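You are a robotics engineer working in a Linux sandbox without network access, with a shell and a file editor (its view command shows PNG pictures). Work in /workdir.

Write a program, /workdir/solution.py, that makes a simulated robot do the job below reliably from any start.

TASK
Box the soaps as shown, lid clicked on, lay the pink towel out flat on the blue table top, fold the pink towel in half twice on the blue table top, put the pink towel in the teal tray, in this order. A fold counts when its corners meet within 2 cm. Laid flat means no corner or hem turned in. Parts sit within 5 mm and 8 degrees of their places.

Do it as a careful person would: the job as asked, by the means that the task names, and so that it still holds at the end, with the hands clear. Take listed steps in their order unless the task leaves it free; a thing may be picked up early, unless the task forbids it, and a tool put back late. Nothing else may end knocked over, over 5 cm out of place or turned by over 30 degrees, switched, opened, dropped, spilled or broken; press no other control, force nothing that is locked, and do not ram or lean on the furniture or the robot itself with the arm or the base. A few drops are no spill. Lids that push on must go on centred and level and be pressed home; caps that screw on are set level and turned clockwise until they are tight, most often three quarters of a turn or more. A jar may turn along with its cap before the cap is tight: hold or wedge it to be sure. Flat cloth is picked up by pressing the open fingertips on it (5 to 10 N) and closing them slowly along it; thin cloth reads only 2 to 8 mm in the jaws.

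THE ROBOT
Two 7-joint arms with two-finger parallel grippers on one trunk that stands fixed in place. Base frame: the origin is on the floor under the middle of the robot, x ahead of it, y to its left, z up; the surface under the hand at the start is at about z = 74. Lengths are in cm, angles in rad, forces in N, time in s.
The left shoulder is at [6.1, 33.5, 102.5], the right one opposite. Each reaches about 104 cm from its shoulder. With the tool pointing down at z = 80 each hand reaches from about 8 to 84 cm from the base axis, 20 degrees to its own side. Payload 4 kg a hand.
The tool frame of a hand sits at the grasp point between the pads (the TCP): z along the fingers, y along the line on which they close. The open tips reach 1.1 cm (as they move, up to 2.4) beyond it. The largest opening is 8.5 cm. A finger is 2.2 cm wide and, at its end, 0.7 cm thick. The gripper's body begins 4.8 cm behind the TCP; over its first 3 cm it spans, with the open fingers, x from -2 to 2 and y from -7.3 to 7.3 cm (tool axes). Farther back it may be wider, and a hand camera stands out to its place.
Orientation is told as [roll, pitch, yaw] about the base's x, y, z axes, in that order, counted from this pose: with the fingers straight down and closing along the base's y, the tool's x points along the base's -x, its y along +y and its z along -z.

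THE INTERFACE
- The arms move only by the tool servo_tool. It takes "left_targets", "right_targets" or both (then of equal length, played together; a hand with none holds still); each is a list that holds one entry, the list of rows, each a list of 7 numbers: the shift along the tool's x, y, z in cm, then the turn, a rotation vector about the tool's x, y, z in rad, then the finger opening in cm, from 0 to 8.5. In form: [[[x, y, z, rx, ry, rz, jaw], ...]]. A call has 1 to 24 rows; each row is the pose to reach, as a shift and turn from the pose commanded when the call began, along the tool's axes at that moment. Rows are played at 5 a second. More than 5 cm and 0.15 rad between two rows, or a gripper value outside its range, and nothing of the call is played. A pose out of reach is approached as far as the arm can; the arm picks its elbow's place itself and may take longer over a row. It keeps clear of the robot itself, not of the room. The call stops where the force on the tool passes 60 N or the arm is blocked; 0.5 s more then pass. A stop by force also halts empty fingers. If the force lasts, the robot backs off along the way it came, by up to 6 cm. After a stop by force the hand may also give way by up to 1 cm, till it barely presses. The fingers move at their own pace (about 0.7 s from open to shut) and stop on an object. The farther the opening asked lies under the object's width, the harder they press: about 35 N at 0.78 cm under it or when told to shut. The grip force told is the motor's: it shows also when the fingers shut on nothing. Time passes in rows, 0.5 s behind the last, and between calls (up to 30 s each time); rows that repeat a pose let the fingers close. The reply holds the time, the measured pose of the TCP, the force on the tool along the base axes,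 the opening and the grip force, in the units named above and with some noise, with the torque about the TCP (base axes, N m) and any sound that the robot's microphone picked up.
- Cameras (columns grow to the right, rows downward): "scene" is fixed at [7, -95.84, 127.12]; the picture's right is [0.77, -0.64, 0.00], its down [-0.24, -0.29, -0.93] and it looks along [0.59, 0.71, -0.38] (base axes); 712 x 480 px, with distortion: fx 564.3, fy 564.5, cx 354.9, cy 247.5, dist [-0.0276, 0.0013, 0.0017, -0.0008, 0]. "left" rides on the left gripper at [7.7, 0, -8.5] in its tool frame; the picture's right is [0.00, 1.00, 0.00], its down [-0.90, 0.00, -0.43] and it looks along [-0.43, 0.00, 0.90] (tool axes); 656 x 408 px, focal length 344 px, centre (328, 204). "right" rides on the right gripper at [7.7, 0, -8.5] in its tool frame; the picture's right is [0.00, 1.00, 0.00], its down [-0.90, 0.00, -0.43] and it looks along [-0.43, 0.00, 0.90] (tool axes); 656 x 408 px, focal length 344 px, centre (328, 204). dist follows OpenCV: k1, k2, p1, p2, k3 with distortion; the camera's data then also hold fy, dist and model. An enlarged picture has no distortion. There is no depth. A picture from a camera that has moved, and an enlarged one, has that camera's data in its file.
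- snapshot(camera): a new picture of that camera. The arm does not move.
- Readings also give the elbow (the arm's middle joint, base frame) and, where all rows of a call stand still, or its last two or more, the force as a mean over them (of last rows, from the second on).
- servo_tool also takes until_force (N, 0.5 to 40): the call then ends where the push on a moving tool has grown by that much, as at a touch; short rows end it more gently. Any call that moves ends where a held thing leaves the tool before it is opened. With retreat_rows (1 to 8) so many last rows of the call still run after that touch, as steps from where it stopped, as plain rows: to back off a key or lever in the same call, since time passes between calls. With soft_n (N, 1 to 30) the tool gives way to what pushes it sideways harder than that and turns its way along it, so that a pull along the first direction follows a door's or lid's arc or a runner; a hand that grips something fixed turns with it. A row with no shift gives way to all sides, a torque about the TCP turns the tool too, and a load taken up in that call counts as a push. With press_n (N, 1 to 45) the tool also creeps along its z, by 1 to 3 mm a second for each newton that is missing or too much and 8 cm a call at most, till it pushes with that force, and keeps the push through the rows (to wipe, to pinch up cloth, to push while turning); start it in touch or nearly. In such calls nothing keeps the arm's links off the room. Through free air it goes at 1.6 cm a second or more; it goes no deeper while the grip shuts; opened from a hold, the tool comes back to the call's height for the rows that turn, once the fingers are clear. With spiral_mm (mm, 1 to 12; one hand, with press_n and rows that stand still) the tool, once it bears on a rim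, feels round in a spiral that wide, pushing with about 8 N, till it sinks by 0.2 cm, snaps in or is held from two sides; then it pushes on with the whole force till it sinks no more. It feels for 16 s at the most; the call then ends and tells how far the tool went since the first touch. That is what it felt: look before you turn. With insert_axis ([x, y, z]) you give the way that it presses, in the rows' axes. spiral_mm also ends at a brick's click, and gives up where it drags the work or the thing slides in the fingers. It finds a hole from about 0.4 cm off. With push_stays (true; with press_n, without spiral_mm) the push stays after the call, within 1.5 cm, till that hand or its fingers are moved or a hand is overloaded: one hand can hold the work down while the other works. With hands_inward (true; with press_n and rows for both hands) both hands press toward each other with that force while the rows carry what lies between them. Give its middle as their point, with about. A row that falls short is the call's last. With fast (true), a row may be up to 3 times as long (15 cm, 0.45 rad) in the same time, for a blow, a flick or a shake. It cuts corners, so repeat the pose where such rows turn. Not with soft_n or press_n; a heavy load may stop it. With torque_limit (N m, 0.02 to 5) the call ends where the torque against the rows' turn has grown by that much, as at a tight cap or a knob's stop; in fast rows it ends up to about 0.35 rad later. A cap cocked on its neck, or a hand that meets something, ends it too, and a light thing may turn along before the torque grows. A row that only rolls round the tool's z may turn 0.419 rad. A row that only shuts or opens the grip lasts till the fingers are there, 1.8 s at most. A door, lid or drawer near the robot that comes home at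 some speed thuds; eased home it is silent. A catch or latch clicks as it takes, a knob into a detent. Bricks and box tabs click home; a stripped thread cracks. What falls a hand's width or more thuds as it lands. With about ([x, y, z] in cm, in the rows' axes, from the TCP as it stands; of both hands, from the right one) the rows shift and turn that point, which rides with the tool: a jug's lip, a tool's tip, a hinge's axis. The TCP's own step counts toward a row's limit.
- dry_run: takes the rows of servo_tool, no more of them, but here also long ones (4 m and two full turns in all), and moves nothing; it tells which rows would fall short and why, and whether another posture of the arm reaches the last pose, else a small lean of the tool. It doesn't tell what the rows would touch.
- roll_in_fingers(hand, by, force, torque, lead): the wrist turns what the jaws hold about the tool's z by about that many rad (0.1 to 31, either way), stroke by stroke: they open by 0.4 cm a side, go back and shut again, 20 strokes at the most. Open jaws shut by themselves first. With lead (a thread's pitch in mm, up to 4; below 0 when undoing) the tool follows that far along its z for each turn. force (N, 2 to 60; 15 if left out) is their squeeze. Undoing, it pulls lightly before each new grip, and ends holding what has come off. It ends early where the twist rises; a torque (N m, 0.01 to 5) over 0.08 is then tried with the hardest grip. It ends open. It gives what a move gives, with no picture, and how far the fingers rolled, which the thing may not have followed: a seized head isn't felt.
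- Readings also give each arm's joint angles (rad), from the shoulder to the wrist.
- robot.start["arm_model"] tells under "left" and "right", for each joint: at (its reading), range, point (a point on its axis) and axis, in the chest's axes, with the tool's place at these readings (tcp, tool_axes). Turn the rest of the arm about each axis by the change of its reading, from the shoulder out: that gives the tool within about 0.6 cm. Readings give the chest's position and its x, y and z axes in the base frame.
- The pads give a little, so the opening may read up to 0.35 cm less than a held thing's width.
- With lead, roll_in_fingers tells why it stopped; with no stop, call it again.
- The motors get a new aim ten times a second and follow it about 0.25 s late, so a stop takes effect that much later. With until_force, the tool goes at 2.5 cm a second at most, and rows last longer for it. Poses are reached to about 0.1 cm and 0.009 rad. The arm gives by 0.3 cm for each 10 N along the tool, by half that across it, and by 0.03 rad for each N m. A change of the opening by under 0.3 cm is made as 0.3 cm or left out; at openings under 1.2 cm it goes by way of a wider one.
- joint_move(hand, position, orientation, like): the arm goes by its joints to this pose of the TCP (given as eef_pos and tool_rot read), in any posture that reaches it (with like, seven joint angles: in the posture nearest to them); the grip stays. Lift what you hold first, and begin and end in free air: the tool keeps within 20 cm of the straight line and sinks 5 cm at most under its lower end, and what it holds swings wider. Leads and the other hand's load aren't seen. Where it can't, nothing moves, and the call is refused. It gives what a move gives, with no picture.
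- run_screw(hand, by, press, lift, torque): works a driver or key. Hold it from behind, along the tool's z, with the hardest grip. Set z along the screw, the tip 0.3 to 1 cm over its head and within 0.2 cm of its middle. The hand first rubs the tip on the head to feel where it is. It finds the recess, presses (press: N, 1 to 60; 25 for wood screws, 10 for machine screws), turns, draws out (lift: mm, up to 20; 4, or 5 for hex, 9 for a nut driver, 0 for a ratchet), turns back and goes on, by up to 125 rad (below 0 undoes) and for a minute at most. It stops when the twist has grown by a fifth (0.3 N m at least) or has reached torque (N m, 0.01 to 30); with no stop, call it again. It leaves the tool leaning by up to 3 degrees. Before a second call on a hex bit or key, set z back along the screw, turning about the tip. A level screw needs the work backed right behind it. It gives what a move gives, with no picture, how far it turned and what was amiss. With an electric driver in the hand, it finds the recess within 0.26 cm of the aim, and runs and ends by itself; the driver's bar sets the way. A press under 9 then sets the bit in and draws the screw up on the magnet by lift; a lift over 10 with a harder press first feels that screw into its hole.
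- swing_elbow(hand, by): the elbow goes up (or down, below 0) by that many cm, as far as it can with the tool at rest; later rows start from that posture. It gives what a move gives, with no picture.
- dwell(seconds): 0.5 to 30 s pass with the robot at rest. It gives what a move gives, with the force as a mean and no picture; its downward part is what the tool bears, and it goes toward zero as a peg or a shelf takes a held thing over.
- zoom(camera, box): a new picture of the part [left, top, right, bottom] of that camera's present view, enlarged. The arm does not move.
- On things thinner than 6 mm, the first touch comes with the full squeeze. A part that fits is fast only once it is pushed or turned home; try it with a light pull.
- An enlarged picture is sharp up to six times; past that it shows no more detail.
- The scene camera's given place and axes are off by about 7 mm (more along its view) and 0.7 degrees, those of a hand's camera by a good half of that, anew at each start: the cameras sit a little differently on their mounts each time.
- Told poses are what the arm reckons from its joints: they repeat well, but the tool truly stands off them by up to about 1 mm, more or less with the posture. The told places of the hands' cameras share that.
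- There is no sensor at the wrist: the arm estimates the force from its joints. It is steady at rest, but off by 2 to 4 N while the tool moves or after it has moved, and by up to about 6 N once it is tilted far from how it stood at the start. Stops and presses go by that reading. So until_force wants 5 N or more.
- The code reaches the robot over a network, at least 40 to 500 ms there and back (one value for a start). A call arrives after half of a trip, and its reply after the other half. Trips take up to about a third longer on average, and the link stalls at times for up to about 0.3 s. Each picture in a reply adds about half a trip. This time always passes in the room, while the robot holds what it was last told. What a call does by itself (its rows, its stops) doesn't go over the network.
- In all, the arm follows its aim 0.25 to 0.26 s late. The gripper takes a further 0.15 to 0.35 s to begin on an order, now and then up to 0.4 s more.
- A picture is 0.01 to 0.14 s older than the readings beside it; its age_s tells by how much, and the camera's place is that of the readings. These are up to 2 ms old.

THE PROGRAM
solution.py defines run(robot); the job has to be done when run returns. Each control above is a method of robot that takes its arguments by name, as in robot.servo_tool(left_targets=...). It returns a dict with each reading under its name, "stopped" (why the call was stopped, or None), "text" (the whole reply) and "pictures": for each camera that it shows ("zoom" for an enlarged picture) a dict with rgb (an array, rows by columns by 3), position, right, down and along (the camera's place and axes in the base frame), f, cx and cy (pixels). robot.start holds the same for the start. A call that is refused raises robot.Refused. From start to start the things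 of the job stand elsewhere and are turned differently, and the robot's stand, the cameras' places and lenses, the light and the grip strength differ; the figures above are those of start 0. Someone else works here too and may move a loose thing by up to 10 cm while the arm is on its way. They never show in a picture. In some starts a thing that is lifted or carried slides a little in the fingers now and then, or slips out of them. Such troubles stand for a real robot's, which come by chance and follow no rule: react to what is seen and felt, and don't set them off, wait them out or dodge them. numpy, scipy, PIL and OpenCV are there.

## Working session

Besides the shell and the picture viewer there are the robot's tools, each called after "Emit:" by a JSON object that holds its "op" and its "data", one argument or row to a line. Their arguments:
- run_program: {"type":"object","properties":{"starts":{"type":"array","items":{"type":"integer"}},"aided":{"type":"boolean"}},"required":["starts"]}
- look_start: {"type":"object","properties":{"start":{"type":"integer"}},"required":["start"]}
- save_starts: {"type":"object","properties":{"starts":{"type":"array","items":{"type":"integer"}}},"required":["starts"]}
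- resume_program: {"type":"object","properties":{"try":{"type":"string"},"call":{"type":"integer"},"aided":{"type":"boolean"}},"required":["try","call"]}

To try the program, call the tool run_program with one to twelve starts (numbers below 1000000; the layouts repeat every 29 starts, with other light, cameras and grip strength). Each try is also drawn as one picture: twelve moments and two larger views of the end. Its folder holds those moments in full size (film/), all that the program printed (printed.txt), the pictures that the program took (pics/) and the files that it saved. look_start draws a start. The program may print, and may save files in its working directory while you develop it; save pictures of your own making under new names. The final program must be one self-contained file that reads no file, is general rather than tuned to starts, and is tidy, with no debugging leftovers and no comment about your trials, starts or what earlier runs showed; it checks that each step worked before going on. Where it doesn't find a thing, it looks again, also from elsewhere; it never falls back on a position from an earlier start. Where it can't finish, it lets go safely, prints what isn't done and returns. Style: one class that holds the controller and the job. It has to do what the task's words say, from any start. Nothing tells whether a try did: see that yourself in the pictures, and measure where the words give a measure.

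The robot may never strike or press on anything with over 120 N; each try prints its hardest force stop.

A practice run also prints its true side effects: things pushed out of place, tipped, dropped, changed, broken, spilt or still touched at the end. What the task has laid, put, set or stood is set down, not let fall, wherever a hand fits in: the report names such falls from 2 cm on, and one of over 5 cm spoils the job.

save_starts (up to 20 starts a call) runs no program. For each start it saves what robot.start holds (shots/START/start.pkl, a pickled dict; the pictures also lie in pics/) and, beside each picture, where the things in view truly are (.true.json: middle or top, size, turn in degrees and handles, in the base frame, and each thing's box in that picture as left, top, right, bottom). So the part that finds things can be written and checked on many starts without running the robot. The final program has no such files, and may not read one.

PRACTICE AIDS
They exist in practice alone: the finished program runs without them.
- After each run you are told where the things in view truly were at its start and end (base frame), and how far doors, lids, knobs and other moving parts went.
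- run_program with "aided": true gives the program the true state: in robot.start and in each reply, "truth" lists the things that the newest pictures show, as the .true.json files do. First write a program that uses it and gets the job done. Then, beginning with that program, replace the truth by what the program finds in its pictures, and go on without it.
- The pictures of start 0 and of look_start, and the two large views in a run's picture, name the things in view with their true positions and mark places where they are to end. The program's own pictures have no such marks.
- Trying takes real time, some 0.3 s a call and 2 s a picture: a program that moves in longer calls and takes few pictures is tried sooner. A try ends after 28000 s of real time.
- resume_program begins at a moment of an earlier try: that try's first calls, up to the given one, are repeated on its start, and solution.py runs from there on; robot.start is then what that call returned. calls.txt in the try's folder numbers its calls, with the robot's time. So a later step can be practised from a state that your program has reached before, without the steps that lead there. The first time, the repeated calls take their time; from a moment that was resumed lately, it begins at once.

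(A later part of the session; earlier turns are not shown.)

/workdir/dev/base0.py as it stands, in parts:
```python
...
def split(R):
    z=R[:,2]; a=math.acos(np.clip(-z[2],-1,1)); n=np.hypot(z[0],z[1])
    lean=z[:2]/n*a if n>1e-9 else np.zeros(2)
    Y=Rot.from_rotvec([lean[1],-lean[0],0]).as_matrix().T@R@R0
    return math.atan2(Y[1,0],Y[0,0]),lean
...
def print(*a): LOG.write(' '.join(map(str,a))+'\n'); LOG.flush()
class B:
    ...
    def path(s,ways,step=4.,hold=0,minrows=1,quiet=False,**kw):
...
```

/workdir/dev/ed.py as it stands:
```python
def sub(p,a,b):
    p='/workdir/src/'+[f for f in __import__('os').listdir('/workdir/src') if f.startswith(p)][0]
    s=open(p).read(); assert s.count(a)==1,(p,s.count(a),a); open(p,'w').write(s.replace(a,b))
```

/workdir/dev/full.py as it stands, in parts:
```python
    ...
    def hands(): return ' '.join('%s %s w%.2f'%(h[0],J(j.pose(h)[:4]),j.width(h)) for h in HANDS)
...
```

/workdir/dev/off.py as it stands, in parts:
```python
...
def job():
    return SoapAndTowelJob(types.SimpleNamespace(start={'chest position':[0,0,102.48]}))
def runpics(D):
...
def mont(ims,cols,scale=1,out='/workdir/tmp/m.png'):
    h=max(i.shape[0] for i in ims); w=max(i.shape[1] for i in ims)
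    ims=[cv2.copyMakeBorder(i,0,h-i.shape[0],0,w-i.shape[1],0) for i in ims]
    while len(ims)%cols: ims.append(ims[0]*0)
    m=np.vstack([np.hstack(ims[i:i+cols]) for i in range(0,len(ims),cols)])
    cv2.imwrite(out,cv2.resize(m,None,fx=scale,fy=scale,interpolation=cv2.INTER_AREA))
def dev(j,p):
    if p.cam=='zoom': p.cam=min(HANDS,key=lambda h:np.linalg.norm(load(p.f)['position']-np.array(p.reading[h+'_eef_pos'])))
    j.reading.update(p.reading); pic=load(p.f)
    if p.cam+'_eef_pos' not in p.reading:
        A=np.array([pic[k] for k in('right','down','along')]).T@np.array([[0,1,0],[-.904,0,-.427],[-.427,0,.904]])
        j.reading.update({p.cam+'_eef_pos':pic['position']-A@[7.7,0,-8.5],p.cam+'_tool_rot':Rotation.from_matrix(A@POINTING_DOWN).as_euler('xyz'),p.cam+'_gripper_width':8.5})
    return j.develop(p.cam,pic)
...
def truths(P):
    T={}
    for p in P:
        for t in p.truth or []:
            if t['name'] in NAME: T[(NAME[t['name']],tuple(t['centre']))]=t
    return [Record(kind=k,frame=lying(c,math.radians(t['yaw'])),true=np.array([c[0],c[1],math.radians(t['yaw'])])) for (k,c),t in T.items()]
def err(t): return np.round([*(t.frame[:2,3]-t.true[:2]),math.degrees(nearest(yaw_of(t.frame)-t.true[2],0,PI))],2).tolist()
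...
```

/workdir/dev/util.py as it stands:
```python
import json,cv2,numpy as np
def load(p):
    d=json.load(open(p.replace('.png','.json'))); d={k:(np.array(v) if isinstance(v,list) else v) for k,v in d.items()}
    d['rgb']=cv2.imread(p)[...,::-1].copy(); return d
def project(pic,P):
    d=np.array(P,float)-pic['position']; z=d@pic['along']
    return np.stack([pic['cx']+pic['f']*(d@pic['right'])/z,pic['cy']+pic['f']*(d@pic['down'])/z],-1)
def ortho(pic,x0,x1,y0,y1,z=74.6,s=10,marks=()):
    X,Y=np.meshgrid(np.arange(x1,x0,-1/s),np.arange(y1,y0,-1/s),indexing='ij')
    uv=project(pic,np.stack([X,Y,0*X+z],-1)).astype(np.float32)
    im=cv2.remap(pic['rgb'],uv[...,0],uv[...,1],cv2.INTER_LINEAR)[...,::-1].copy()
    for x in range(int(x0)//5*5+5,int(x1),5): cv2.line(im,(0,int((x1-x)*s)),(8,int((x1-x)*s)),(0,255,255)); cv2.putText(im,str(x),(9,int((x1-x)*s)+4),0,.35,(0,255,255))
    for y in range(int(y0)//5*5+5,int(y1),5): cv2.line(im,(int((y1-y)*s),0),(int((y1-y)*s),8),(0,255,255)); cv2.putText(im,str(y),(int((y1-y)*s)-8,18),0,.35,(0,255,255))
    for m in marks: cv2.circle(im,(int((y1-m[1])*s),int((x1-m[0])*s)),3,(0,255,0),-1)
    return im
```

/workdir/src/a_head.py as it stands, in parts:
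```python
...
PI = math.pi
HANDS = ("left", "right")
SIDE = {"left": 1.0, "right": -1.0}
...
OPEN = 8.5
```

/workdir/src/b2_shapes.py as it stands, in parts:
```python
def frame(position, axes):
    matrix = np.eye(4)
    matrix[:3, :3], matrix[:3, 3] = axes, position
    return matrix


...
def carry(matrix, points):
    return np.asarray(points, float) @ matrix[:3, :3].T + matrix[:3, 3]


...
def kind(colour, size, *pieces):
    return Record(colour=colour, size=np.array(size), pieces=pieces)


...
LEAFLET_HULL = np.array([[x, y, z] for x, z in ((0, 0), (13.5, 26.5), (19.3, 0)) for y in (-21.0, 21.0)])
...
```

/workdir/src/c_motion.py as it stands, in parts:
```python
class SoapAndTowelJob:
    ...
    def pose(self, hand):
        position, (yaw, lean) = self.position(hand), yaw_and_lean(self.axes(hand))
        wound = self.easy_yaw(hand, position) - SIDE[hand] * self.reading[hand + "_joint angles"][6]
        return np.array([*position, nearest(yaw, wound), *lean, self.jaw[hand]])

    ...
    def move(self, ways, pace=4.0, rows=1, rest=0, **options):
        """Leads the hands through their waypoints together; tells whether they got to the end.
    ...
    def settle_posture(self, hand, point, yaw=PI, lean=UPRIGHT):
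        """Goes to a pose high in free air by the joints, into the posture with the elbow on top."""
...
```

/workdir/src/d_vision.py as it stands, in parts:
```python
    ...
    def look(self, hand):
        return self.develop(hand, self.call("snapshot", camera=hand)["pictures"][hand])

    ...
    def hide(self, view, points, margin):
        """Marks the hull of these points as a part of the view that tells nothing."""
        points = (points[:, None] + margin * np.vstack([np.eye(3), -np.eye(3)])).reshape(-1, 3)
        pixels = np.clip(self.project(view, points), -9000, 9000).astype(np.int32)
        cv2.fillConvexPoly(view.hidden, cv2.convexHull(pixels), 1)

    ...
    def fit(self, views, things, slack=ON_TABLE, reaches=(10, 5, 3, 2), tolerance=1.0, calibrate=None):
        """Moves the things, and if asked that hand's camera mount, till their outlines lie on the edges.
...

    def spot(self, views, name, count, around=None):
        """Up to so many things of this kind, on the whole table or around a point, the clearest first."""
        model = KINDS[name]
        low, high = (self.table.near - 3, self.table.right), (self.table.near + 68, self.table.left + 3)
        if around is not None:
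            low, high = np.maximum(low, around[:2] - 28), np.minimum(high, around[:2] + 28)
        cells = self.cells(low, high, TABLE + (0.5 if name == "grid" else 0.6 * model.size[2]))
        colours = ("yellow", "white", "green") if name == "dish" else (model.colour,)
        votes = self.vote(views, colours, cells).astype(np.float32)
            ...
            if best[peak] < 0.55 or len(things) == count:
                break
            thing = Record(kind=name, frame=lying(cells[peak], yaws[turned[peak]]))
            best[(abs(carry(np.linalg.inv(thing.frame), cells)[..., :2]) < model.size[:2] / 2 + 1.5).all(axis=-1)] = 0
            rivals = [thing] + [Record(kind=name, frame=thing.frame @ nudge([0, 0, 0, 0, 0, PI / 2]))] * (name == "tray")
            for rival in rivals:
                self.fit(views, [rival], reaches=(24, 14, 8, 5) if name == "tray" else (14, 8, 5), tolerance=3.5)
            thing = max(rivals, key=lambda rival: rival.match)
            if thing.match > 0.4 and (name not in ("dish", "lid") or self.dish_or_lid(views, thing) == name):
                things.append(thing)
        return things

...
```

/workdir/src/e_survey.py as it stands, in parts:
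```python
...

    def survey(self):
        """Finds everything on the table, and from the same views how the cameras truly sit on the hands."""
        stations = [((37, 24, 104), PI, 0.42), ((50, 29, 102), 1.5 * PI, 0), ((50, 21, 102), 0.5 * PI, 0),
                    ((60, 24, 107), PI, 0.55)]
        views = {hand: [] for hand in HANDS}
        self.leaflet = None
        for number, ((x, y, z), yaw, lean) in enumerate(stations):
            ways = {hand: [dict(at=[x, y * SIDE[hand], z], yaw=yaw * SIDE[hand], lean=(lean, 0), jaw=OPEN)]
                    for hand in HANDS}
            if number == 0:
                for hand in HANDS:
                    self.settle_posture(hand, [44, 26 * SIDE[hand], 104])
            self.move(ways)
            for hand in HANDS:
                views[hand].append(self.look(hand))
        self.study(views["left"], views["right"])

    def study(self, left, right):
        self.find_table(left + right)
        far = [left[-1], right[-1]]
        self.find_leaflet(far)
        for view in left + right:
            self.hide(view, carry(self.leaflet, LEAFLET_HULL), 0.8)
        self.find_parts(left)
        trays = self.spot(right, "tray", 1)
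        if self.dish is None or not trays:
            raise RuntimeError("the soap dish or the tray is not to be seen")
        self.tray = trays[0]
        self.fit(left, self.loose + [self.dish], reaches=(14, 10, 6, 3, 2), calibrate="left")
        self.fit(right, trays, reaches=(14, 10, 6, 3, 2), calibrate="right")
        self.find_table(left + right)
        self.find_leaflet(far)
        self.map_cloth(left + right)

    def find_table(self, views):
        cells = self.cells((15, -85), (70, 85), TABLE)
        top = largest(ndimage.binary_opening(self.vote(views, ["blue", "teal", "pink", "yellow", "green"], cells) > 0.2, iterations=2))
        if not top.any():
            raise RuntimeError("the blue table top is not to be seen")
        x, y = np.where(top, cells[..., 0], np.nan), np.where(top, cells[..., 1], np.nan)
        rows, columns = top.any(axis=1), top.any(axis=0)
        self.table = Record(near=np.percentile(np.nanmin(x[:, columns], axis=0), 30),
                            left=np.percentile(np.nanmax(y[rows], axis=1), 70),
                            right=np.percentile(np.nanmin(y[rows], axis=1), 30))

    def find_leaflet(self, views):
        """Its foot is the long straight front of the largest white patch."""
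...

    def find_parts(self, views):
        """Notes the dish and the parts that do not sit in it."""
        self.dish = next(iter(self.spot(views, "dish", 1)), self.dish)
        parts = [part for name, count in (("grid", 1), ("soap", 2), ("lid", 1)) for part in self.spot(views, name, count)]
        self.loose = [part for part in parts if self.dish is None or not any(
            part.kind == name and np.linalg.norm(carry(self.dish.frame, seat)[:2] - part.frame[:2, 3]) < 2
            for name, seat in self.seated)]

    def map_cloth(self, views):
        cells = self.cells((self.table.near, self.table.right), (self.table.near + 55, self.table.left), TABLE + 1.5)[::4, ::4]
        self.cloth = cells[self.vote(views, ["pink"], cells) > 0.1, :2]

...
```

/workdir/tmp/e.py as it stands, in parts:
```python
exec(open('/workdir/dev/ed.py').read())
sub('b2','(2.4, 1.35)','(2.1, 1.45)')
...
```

```bash
cd /workdir && ls runs | tail -30 && ls shots | wc -l && ls runs/054_start30 && cat dev/proxy.py
```

```text
049_start11
049_start13
049_start14
049_start8
050_start0
050_start1
050_start2
050_start3
051_start2
052_start2
053_start0
053_start10
053_start12
053_start4
053_start5
053_start6
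053_start7
053_start9
054_start11
054_start12
054_start13
054_start14
054_start15
054_start30
054_start31
054_start4
054_start5
054_start6
054_start7
054_start8
16
boxed.pkl
calls.txt
end.pkl
film
film.png
log.txt
pics
printed.txt
shots.pkl
solution.py


# ---- dev proxy
import os as _os, pickle as _pk, time as _time
_LOG = open('log.txt', 'w')
def log(*a):
    _LOG.write(' '.join(str(np.round(x, 2).tolist()) if isinstance(x, np.ndarray) else '%.2f' % x if isinstance(x, float) else str(x) for x in a) + '\n'); _LOG.flush()
class Proxy:
    def __init__(s, robot):
        s.r = robot; s.start = robot.start; s.Refused = robot.Refused; s.T = {}; s.shots = []; s.n = 0; s.R = {}; s.t = 0; s.see(robot.start)
    def see(s, r):
        seen = {}; s.R.update({k: v for k, v in r.items() if k not in ('pictures', 'truth', 'text', 'arm_model')})
        for t in r.get('truth', []): seen.setdefault(t['name'], []).append(t)
        s.T.update(seen); s.t = r.get('t', s.t)
        if r.get('pictures'):
            s.shots.append(dict(n=s.n, truth=r.get('truth'), cams=list(r['pictures']), reading=dict(s.R)))
            _pk.dump(s.shots, open('shots.pkl', 'wb'))
        x = {k[:44]: str(v)[:150] for k, v in r.items() if not any(w in k for w in ('eef_pos', 'tool_rot', '_force', '_torque', 'width', 'joint angles', 'elbow', 'chest', 'truth', 'pictures', 'text', 'mean force', 'arm_model', 'so far', 'allow a turn', 'taken', 'times; it has')) and k != 't' and v is not None and 'as much as was asked' not in str(v)}
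        if x: log('   ! #%d' % s.n, x['stopped'][11:70] if 'stopped' in x else x)
        return r
    def __getattr__(s, name):
        def f(**kw):
            s.n += 1
            return s.see(getattr(s.r, name)(**kw))
        return f
def _fmt(a):
    if isinstance(a, Record) and hasattr(a, 'frame'):
        f = a.frame; return '%s(%.2f,%.2f,%.2f y%.1f t%.0f m%.2f v%.2f)' % (a.kind, *f[:3, 3], math.degrees(yaw_of(f)), math.degrees(math.acos(min(1, f[2, 2]))), getattr(a, 'match', 0), getattr(a, 'visible', 0))
    if isinstance(a, Record) and hasattr(a, 'outline'): return 'towel'
    if isinstance(a, Record): return 'view' if hasattr(a, 'masks') else '{' + ' '.join('%s=%s' % (k, _fmt(v)) for k, v in vars(a).items()) + '}'
    if isinstance(a, np.ndarray): return '' if a.shape == (4, 4) else str(np.round(a, 1).tolist()) if a.size < 13 else 'arr'
    if isinstance(a, (list, tuple)): return '[' + ','.join(_fmt(x) for x in a[:6]) + ']'
    if isinstance(a, dict): return '{' + ' '.join('%s:%s' % (k, _fmt(v)) for k, v in a.items()) + '}'
    return '%.2f' % a if isinstance(a, float) else '' if callable(a) else str(a)
def trace(j, P, names, after=None):
    depth = [0]
    def wrap(n):
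        f = getattr(j, n)
        def g(*a, **k):
            depth[0] += 1
            try: r = f(*a, **k)
            finally: depth[0] -= 1
            log('%s#%d %.0fs %s %s -> %s' % (' ' * depth[0], P.n, P.t, n, '' if n in ('lead','lay_out','pinch') else ' '.join(map(_fmt, a)), _fmt(r)), after(n) or '' if after else '')
            return r
        setattr(j, n, g)
    for n in names:
        if hasattr(j, n): wrap(n)
def true_parts(P):
    return ' '.join('%s(%s,%s,%s y%.0f t%s)' % (n.split()[-1], *t['centre'][:2], t['foot_top_z'][0], t['yaw'], t['tilt']) for n in ('soap dish', 'drain grid', 'green soap', 'soap dish lid') for t in P.T.get(n, []))
def true_towel(P):
    t = P.T.get('pink towel')
    if not t: return ''
    t = t[0]; return 'TRUE %s top %s open %s' % (str(t['own_corners']).replace(' ', ''), t['top_z'], t['lies_open'])
```

```bash
cd /workdir && cat > tmp/e1.py <<'E'
exec(open('/workdir/dev/ed.py').read())
s=open('/workdir/src/e_survey.py').read()
a=s.index('    def survey(self)'); b=s.index('    def find_table')
s=s[:a]+'''    def survey(self):
        """Finds everything on the table, if need be in a second round of views from farther out."""
        stations = [((37, 24, 104), PI, 0.42), ((50, 29, 102), 1.5 * PI, 0), ((50, 21, 102), 0.5 * PI, 0),
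                    ((60, 24, 107), PI, 0.55)]
        for aside in (0, 10):
            views = {hand: [] for hand in HANDS}
            self.leaflet = None
            for hand in HANDS:
                self.settle_posture(hand, [44, 26 * SIDE[hand], 104])
            for (x, y, z), yaw, lean in stations:
                self.move({hand: [dict(at=[x, (y + aside) * SIDE[hand], z], yaw=yaw * SIDE[hand], lean=(lean, 0), jaw=OPEN)]
                           for hand in HANDS})
                for hand in HANDS:
                    views[hand].append(self.look(hand))
            self.study(views["left"], views["right"])
            if self.dish is not None and self.tray is not None:
                return
        raise RuntimeError("the soap dish or the tray is not to be seen")

    def study(self, left, right):
        """Finds the things in these views, and from their outlines how the cameras truly sit on the hands."""
        far = [left[-1], right[-1]]
        self.find_table(left + right)
        self.find_leaflet(far)
        for view in left + right:
            self.hide(view, carry(self.leaflet, LEAFLET_HULL), 0.8)
        for least_match in (0.15, 0.4):
            self.find_parts(left, least_match)
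            self.tray = next(iter(self.spot(right, "tray", 1, least_match=least_match)), None)
            for views, things in ((left, self.loose + [self.dish]), (right, [self.tray])):
                if any(things):
                    self.fit(views, list(filter(None, things)), reaches=(14, 10, 6, 3, 2), calibrate=views[0].hand)
        self.find_table(left + right)
        self.find_leaflet(far)
        self.map_cloth(left + right)

'''+s[b:]
open('/workdir/src/e_survey.py','w').write(s)
sub('e_','''    def find_parts(self, views):
        """Notes the dish and the parts that do not sit in it."""
        self.dish = next(iter(self.spot(views, "dish", 1)), self.dish)
        parts = [part for name, count in (("grid", 1), ("soap", 2), ("lid", 1)) for part in self.spot(views, name, count)]
''','''    def find_parts(self, views, least_match=0.4):
        """Notes the dish and the parts that do not sit in it."""
        self.dish = next(iter(self.spot(views, "dish", 1, least_match=least_match)), self.dish)
        parts = [part for name, count in (("grid", 1), ("soap", 2), ("lid", 1))
                 for part in self.spot(views, name, count, least_match=least_match)]
''')
sub('d_','def spot(self, views, name, count, around=None):','def spot(self, views, name, count, around=None, least_match=0.4):')
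sub('d_','if thing.match > 0.4 and','if thing.match > least_match and')
E
python3 tmp/e1.py; cat > dev/surv.py <<'E'
exec(open('/workdir/dev/off.py').read())
from multiprocessing import Pool
cv2.setNumThreads(1)
def one(D):
    try:
        P=[p for p in runpics(D) if p.n>0][:8]
        if len(P)<8 or P[-1].n>20 or [p.cam for p in P]!=['left','right']*4: return None
        j=job(); V=[dev(j,p) for p in P]; t0=time.time()
        j.study(V[::2],V[1::2]); T=truths(P); out=[]; worst=0
        for t in j.loose+[j.dish,j.tray]:
            if t is None: out.append('NONE'); continue
            c=[u for u in T if u.kind==t.kind]
            if not c: out.append(t.kind+'?'); continue
            t.true=min(c,key=lambda u:np.linalg.norm(u.true[:2]-t.frame[:2,3])).true; e=err(t)
            out.append('%s %.2f m%.2f'%(t.kind[0],np.hypot(*e[:2]),t.match))
        return '%s n=%d %s  %.0fs'%(D.split('/')[-1],len(j.loose),' '.join(out),time.time()-t0)
    except Exception as e: return '%s ERR %r'%(D,e)
if __name__=='__main__':
    Ds=sorted(d for pat in sys.argv[1:] for d in glob.glob('/workdir/runs/'+pat) if os.path.exists(d+'/shots.pkl'))
    with Pool(8) as p:
        for r in p.imap(one,Ds):
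            if r: print(r)
E
nproc; OMP_NUM_THREADS=1 python3 dev/surv.py '054*' '053*' '050*'
```

```text
2
050_start0 n=4 g 0.07 m0.99 s 0.05 m0.97 s 0.05 m1.00 l 0.10 m0.99 d 0.03 m0.99 t 0.04 m0.89  53s
050_start1 n=4 g 0.13 m0.98 s 0.19 m1.00 s 0.04 m1.00 l 0.02 m0.97 d 0.06 m1.00 t 0.17 m0.95  54s
050_start2 n=4 g 0.14 m0.94 s 0.03 m0.97 s 0.05 m1.00 l 0.05 m1.00 d 0.03 m1.00 t 0.18 m0.98  53s
050_start3 n=4 g 0.10 m0.99 s 0.07 m1.00 s 0.02 m1.00 l 0.09 m0.99 d 0.01 m1.00 t 0.28 m0.92  53s
053_start0 n=4 g 0.08 m0.99 s 0.07 m0.93 s 0.10 m0.98 l 0.04 m0.99 d 0.02 m1.00 t 0.06 m0.90  54s
053_start10 n=4 g 0.07 m0.98 s 0.04 m0.96 s 0.04 m0.97 l 0.09 m1.00 d 0.01 m0.96 t 0.23 m0.99  55s
053_start12 n=4 g 0.05 m0.98 s 0.07 m1.00 s 0.02 m1.00 l 0.18 m0.98 d 0.09 m1.00 t 0.04 m0.99  53s
053_start4 n=4 g 0.08 m0.98 s 0.06 m1.00 s 0.06 m1.00 l 0.09 m0.96 d 0.05 m0.99 t 0.18 m0.91  53s
053_start5 n=4 g 0.11 m0.98 s 0.09 m0.97 s 0.07 m1.00 l 0.17 m0.93 d 0.13 m1.00 t 0.12 m0.92  51s
053_start6 n=4 g 0.03 m0.98 s 0.13 m1.00 s 0.05 m1.00 l 0.17 m0.94 d 0.05 m1.00 t 0.24 m0.98  53s
053_start7 n=4 g 0.08 m0.99 s 0.09 m0.98 s 0.04 m1.00 l 0.06 m0.92 d 0.10 m1.00 t 0.18 m0.98  52s
053_start9 n=4 g 0.04 m0.98 s 0.08 m1.00 s 0.07 m1.00 l 0.07 m0.98 d 0.06 m0.99 t 0.11 m0.98  52s
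054_start11 n=4 g 0.06 m0.98 s 0.04 m0.95 s 0.09 m1.00 l 0.11 m1.00 d 0.09 m1.00 t 0.22 m0.94  50s
054_start12 n=4 g 0.05 m0.98 s 0.07 m1.00 s 0.04 m1.00 l 0.18 m0.98 d 0.10 m1.00 t 0.04 m0.99  52s
054_start13 n=4 g 0.10 m0.97 s 0.09 m0.98 s 0.05 m0.94 l 0.12 m0.89 d 0.16 m1.00 t 0.33 m0.86  52s
054_start14 n=4 g 0.02 m0.99 s 0.04 m1.00 s 0.12 m1.00 l 0.05 m0.95 d 0.04 m0.99 t 0.28 m0.87  52s
054_start15 n=4 g 0.05 m0.98 s 0.04 m1.00 s 0.02 m1.00 l 0.13 m0.90 d 0.05 m1.00 t 0.04 m0.99  54s
054_start30 n=4 g 0.08 m0.98 s 0.14 m0.97 s 0.11 m0.97 l 0.29 m0.99 d 0.14 m1.00 t 0.19 m0.97  52s
054_start31 n=4 g 0.20 m0.99 s 0.16 m1.00 s 0.23 m1.00 l 0.25 m0.96 d 0.13 m1.00 t 0.18 m0.94  52s
054_start4 n=4 g 0.08 m0.99 s 0.09 m1.00 s 0.01 m1.00 l 0.07 m0.95 d 0.06 m0.99 t 0.21 m0.90  53s
054_start5 n=4 g 0.11 m0.98 s 0.07 m0.98 s 0.08 m1.00 l 0.19 m0.94 d 0.15 m0.99 t 0.10 m0.92  52s
054_start6 n=4 g 0.08 m0.98 s 0.08 m1.00 s 0.17 m1.00 l 0.18 m0.97 d 0.09 m1.00 t 0.32 m0.98  52s
054_start7 n=4 g 0.06 m0.98 s 0.09 m1.00 s 0.06 m0.98 l 0.04 m0.92 d 0.08 m1.00 t 0.22 m0.97  52s
054_start8 n=4 g 0.05 m0.96 s 0.03 m1.00 s 0.06 m1.00 l 0.16 m1.00 d 0.11 m0.99 t 0.11 m0.82  51s
```

```bash
cd /workdir && head -40 runs/054_start30/log.txt | cut -c1-220; sed -n 70,95p runs/054_start30/calls.txt | cut -c1-200; cat runs/054_start30/printed.txt | head; python3 - <<'E'
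import pickle
S=pickle.load(open('/workdir/runs/054_start30/shots.pkl','rb'))
last=None
for s in S:
    for t in s['truth'] or []:
        if 'leaflet' in t['name'] or 'card' in t['name']:
            k=(t['centre'],t.get('yaw'))
            if k!=last: print(s['n'],s['reading']['t'],t, s['reading']['left_eef_pos']); last=k
E
```

```text
#1 9s settle_posture left [44,26.00,104] -> None 
#2 17s settle_posture right [44,-26.00,104] -> None 
#33 81s install grid [0,0,0.40] -> None 
#48 108s install soap [3.30,0,0.90] -> None 
#63 137s install soap [-3.30,0,0.90] -> None 
 #74 161s slide lid(73.95,34.70,74.00 y165.2 t0 m1.00 v1.00) -> None 
 #96 200s look_round  -> None 
 #110 233s slide lid(65.51,30.74,74.00 y81.2 t0 m1.00 v0.74) -> None 
 #124 266s slide lid(65.08,31.52,74.00 y85.3 t0 m0.69 v0.74) -> None 
   ! #140 {'heard': 'snap'}
#142 308s install lid [0,0,1.20] -> None 
DUMP boxed call 142
#156 326s see_towel  -> towel 
      TRUE [[64.1,-7.8,74.4],[53.4,-15.1,74.3],[51.0,-19.2,76.3],[58.3,4.1,76.0]] top 80.4 open 0.31
#156 326s quadrangle towel -> {corners=[[43.6, -6.9], [50.5, -19.8], [64.5, -7.5], [58.3, 4.5]] gaps=[0.8, 0.0, 0.0, 0.0] stray=4.29 bends=[0.5, 1.4, 0.9, 1.9] sides=[14.6, 18.7, 13.4, 18.6]} 
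 #181 376s park_box  -> None 
#181 376s make_room towel -> False lane 4.0 near 34.5 far 64.8 
#195 394s see_towel  -> towel 
      TRUE [[64.1,-7.8,74.4],[53.4,-15.1,74.3],[51.0,-19.2,76.3],[58.3,4.1,76.0]] top 80.4 open 0.31
#195 394s quadrangle towel -> {corners=[[43.5, -7.0], [50.5, -19.8], [64.5, -7.4], [58.3, 4.5]] gaps=[0.8, 0.0, 0.0, 0.0] stray=4.29 bends=[0.5, 1.4, 0.9, 2.0] sides=[14.6, 18.7, 13.5, 18.6]} 
 #199 400s park_box  -> None 
#199 400s make_room towel -> False lane 4.0 near 34.5 far 64.8 
#213 416s see_towel  -> towel 
      TRUE [[64.1,-7.8,74.4],[53.4,-15.1,74.3],[51.0,-19.2,76.3],[58.3,4.1,76.0]] top 80.4 open 0.31
#213 416s quadrangle towel -> {corners=[[43.5, -6.9], [50.8, -19.8], [64.6, -7.3], [58.3, 4.5]] gaps=[0.7, 0.0, 0.0, 0.0] stray=4.41 bends=[0.5, 1.5, 0.9, 1.9] sides=[14.7, 18.6, 13.4, 18.7]} 
 #217 422s park_box  -> None 
#217 422s make_room towel -> False lane 4.0 near 34.5 far 64.8 
#231 437s see_towel  -> towel 
      TRUE [[64.1,-7.8,74.4],[53.4,-15.1,74.3],[51.0,-19.2,76.3],[58.3,4.1,76.0]] top 80.4 open 0.31
#231 437s quadrangle towel -> {corners=[[43.6, -7.0], [50.5, -19.8], [64.5, -7.5], [58.3, 4.5]] gaps=[0.9, 0.0, 0.0, 0.0] stray=4.31 bends=[0.5, 1.4, 0.8, 1.9] sides=[14.5, 18.7, 13.5, 18.6]} 
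 #235 443s park_box  -> None 
#235 443s make_room towel -> False lane 4.0 near 34.5 far 64.8 
#249 459s see_towel  -> towel 
      TRUE [[64.1,-7.8,74.4],[53.4,-15.1,74.3],[51.0,-19.2,76.3],[58.3,4.1,76.0]] top 80.4 open 0.31
#249 459s quadrangle towel -> {corners=[[43.6, -7.0], [50.5, -19.8], [64.6, -7.3], [58.2, 4.5]] gaps=[0.8, 0.0, 0.0, 0.0] stray=4.14 bends=[0.5, 1.4, 0.8, 1.8] sides=[14.6, 18.8, 13.4, 18.6]} 
 #253 465s park_box  -> None 
#253 465s make_room towel -> False lane 4.0 near 34.5 far 64.8 
#267 480s see_towel  -> towel 
      TRUE [[64.1,-7.8,74.4],[53.4,-15.1,74.3],[51.0,-19.2,76.3],[58.3,4.1,76.0]] top 80.4 open 0.31
#267 480s quadrangle towel -> {corners=[[43.5, -7.0], [50.5, -19.8], [64.6, -7.3], [58.3, 4.5]] gaps=[0.7, 0.0, 0.0, 0.0] stray=4.27 bends=[0.5, 1.4, 0.9, 1.9] sides=[14.5, 18.8, 13.3, 18.7]} 
70 152.1 s servo_tool
71 154.2 s servo_tool
72 156.4 s servo_tool
73 159.8 s servo_tool
74 161.0 s servo_tool
75 162.2 s servo_tool
76 165.3 s servo_tool
77 165.7 s snapshot
78 169.6 s servo_tool
79 170.0 s snapshot
80 172.1 s servo_tool
81 174.9 s servo_tool
82 177.7 s servo_tool
83 178.1 s snapshot
84 180.8 s servo_tool
85 183.9 s servo_tool
86 184.2 s snapshot
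87 185.0 s snapshot
88 187.2 s servo_tool
89 188.6 s servo_tool
90 189.6 s servo_tool
91 194.4 s servo_tool
92 194.7 s snapshot
93 197.2 s servo_tool
94 197.6 s snapshot
95 199.5 s servo_tool
Stopped: the towel does not lie flat
Not done: lay the towel out flat; fold the towel in half twice; put the towel in the tray
0 0.0 {'name': 'leaflet', 'centre': [80.6, 6.1, 87.3], 'size': [42.0, 19.3, 26.5], 'yaw': -96.0, 'tilt': 0, 'foot_top_z': [74.0, 100.5]} [42.99, 33.31, 106.07]
86 183.9 {'name': 'leaflet', 'centre': [72.5, 0.2, 87.3], 'size': [42.0, 19.3, 26.5], 'yaw': -74.0, 'tilt': 0, 'foot_top_z': [74.0, 100.5]} [65.47, 25.06, 81.45]
113 238.9 {'name': 'leaflet', 'centre': [73.0, 0.9, 87.3], 'size': [42.0, 19.3, 26.5], 'yaw': -76.0, 'tilt': 0, 'foot_top_z': [74.0, 100.5]} [54.96, 4.0, 107.01]
```

```bash
cd /workdir && cat > tmp/dist.py <<'E'
import pickle,glob,numpy as np,os
for D in sorted(glob.glob('/workdir/runs/0*'),key=lambda d:(int(d.split('start')[-1])%29,d)):
    if not os.path.exists(D+'/shots.pkl'): continue
    try: S=pickle.load(open(D+'/shots.pkl','rb'))
    except Exception: continue
    last={}; out=[]
    for s in S:
        for t in s['truth'] or []:
            n=t['name']
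            if n in('leaflet','teal tray'):
                if n in last and np.linalg.norm(np.array(t['centre'][:2])-last[n]['centre'][:2])>1.5: out.append('%s #%d %s y%s -> %s y%s'%(n,s['n'],last[n]['centre'][:2],last[n]['yaw'],t['centre'][:2],t['yaw']))
                last[n]=t
    if out: print(D.split('/')[-1],out)
E
python3 tmp/dist.py; for s in 0 1 2 3 4 5 6 7 8 9 10 11 12 13 14 15; do python3 - <<E
import json,glob
for f in sorted(glob.glob('/workdir/shots/$s/pics/*scene*.true.json'))[:1]:
    T=json.load(open(f)); T=T if isinstance(T,list) else T.get('things',T)
    print($s,[(t['name'],t['centre'][:2],t.get('yaw')) for t in T if t['name'] in('leaflet','teal tray') or 'table' in t['name']])
E
done
```

```text
023_start1 ['leaflet #80 [80.6, 6.2] y-96.0 -> [77.9, -2.6] y-85.0']
040_start1 ['leaflet #204 [80.6, 6.2] y-96.0 -> [82.1, 6.4] y-93.0']
041_start1 ['leaflet #87 [80.6, 6.2] y-96.0 -> [74.8, -2.3] y-78.0']
050_start1 ['leaflet #88 [80.6, 6.2] y-96.0 -> [75.1, -2.5] y-79.0']
054_start30 ['leaflet #86 [80.6, 6.1] y-96.0 -> [72.5, 0.2] y-74.0']
031_start5 ['teal tray #181 [67.6, -31.6] y-93.0 -> [68.9, -30.2] y-95.0', 'teal tray #209 [68.9, -30.2] y-95.0 -> [67.3, -29.1] y-133.0', 'teal tray #231 [67.5, -29.0] y-133.0 -> [65.1, -29.8] y-125.0']
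031_start7 ['teal tray #173 [49.8, -30.2] y-81.0 -> [51.5, -28.5] y-81.0', 'teal tray #202 [51.5, -28.5] y-81.0 -> [52.5, -27.2] y-80.0', 'teal tray #213 [52.5, -27.2] y-80.0 -> [50.6, -25.7] y-78.0', 'teal tray #305 [49.7, -24.8] y-77.0 -> [51.2, -23.3] y-81.0', 'teal tray #316 [51.2, -23.3] y-81.0 -> [53.5, -21.7] y-82.0', 'teal tray #327 [53.5, -21.7] y-82.0 -> [55.7, -20.2] y-83.0', 'teal tray #338 [55.7, -20.2] y-83.0 -> [57.5, -19.2] y-84.0']
049_start8 ['teal tray #374 [58.3, -42.7] y-115.0 -> [56.6, -45.7] y-114.0']
054_start15 ['leaflet #306 [77.7, -6.3] y-87.0 -> [80.1, -6.0] y-86.0']Traceback (most recent call last):
  File "<stdin>", line 4, in <module>
KeyError: 'centre'
Traceback (most recent call last):
  File "<stdin>", line 4, in <module>
KeyError: 'centre'
Traceback (most recent call last):
  File "<stdin>", line 4, in <module>
KeyError: 'centre'
Traceback (most recent call last):
  File "<stdin>", line 4, in <module>
KeyError: 'centre'
Traceback (most recent call last):
  File "<stdin>", line 4, in <module>
KeyError: 'centre'
Traceback (most recent call last):
  File "<stdin>", line 4, in <module>
KeyError: 'centre'
Traceback (most recent call last):
  File "<stdin>", line 4, in <module>
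KeyError: 'centre'
Traceback (most recent call last):
  File "<stdin>", line 4, in <module>
KeyError: 'centre'
Traceback (most recent call last):
  File "<stdin>", line 4, in <module>
KeyError: 'centre'
Traceback (most recent call last):
  File "<stdin>", line 4, in <module>
KeyError: 'centre'
Traceback (most recent call last):
  File "<stdin>", line 4, in <module>
KeyError: 'centre'
Traceback (most recent call last):
  File "<stdin>", line 4, in <module>
KeyError: 'centre'
Traceback (most recent call last):
  File "<stdin>", line 4, in <module>
KeyError: 'centre'
Traceback (most recent call last):
  File "<stdin>", line 4, in <module>
KeyError: 'centre'
Traceback (most recent call last):
  File "<stdin>", line 4, in <module>
KeyError: 'centre'
Traceback (most recent call last):
  File "<stdin>", line 4, in <module>
KeyError: 'centre'
```

View /workdir/runs/054_start30/film.png

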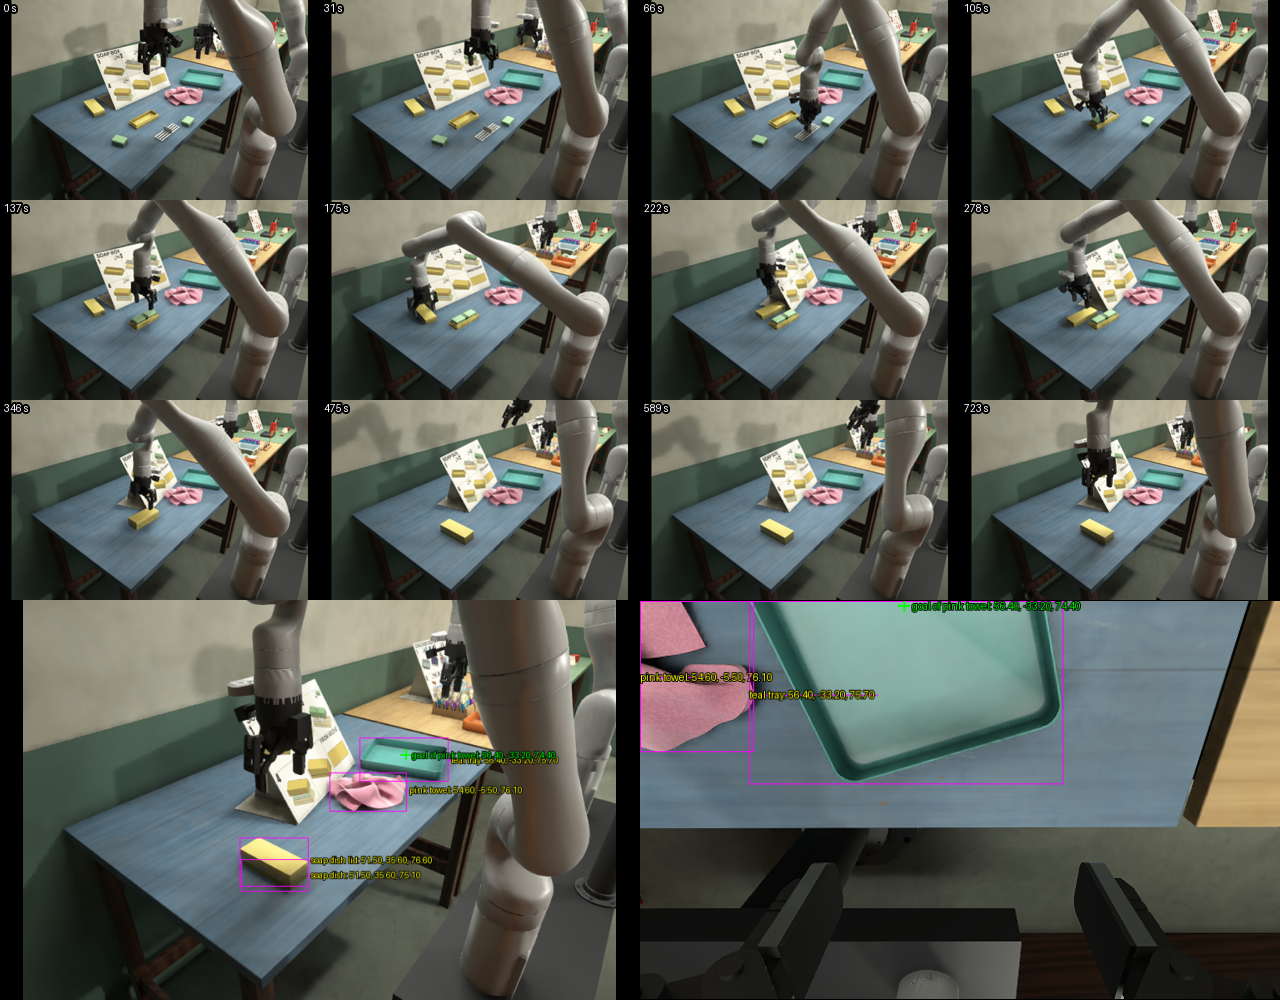

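```bash
cd /workdir && cat > tmp/t30.py <<'E'
exec(open('/workdir/dev/off.py').read())
for D,lo,hi in (('054_start30',76,98),('050_start1',78,92)):
    P=runpics('/workdir/runs/'+D); j=job(); ims=[]
    for p in P:
        if lo<=p.n<=hi:
            j.reading.update(p.reading); 
            print(D,p.n,np.round(j.pose('left'),2).tolist(),p.reading['left_gripper_width'],p.reading['left_force'],[(t['name'][-4:],t['centre'],t['yaw']) for t in p.truth if t['name'] in('leaflet','soap dish lid')])
            if D=='054_start30': ims.append(cv2.imread(p.f))
    if ims: mont(ims[:6],3,0.7)
E
python3 tmp/t30.py
```

```text
054_start30 77 [54.82, 11.32, 107.08, 3.14, 0.55, -0.01, 8.5] 8.51 [0.0, 0.8, 1.0] [(' lid', [74.0, 34.7, 75.4], -15.0), ('flet', [80.6, 6.1, 87.3], -96.0)]
054_start30 79 [73.9, 34.72, 83.57, 2.88, -0.0, 0.0, 8.5] 8.51 [-2.7, -1.9, -0.9] [(' lid', [74.0, 34.7, 75.4], -15.0), ('flet', [80.6, 6.1, 87.3], -96.0)]
054_start30 83 [73.94, 34.8, 76.96, 2.88, 0.0, -0.0, 8.5] 5.79 [-2.1, -1.0, 0.6] [(' lid', [74.0, 34.7, 75.4], -15.0), ('flet', [80.6, 6.1, 87.3], -96.0)]
054_start30 86 [65.47, 25.06, 81.45, 1.48, -0.0, -0.0, 8.5] 5.79 [-0.6, -1.1, -1.5] [(' lid', [65.4, 25.0, 79.9], -95.0), ('flet', [72.5, 0.2, 87.3], -74.0)]
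054_start30 87 [65.47, 25.06, 81.45, 1.48, -0.0, -0.0, 8.5] 5.79 [-0.6, -1.1, -1.5] [(' lid', [65.4, 25.0, 79.9], -95.0), ('flet', [72.5, 0.2, 87.3], -74.0)]
054_start30 92 [37.43, 28.1, 103.93, 3.14, 0.42, 0.0, 8.5] 8.48 [0.6, -2.2, -0.6] [(' lid', [66.0, 24.7, 75.6], -99.0)]
054_start30 94 [56.91, 21.94, 107.01, 3.14, 0.55, -0.0, 8.5] 8.48 [2.1, -2.3, 0.9] [(' lid', [66.0, 24.7, 75.6], -99.0), ('flet', [72.5, 0.2, 87.3], -74.0)]
054_start30 96 [60.49, 36.06, 107.08, 3.14, 0.78, 0.0, 8.5] 8.48 [0.6, -2.8, 1.4] [(' lid', [66.0, 24.7, 75.6], -99.0)]
054_start30 98 [56.12, 25.87, 83.48, 1.47, 0.0, -0.01, 8.5] 8.48 [0.3, -0.5, 0.6] [(' lid', [66.0, 24.7, 75.6], -99.0), ('flet', [72.5, 0.2, 87.3], -74.0)]
050_start1 79 [54.62, 10.99, 107.07, 3.14, 0.55, -0.0, 8.5] 8.53 [0.7, 0.6, 1.1] [(' lid', [74.0, 34.6, 75.4], -15.0), ('flet', [80.6, 6.2, 87.3], -96.0)]
050_start1 81 [73.81, 34.61, 83.47, 2.88, -0.0, -0.0, 8.5] 8.53 [0.2, 0.2, -0.3] [(' lid', [74.0, 34.6, 75.4], -15.0), ('flet', [80.6, 6.2, 87.3], -96.0)]
050_start1 85 [74.06, 34.57, 76.87, 2.89, 0.01, 0.01, 8.5] 5.8 [0.2, -0.5, 1.5] [(' lid', [74.0, 34.6, 75.4], -15.0), ('flet', [80.6, 6.2, 87.3], -96.0)]
050_start1 88 [65.48, 24.84, 81.36, 1.46, -0.0, -0.0, 8.5] 5.8 [0.2, 0.2, -0.7] [(' lid', [65.5, 24.9, 79.9], -96.0), ('flet', [75.1, -2.5, 87.3], -79.0)]
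```

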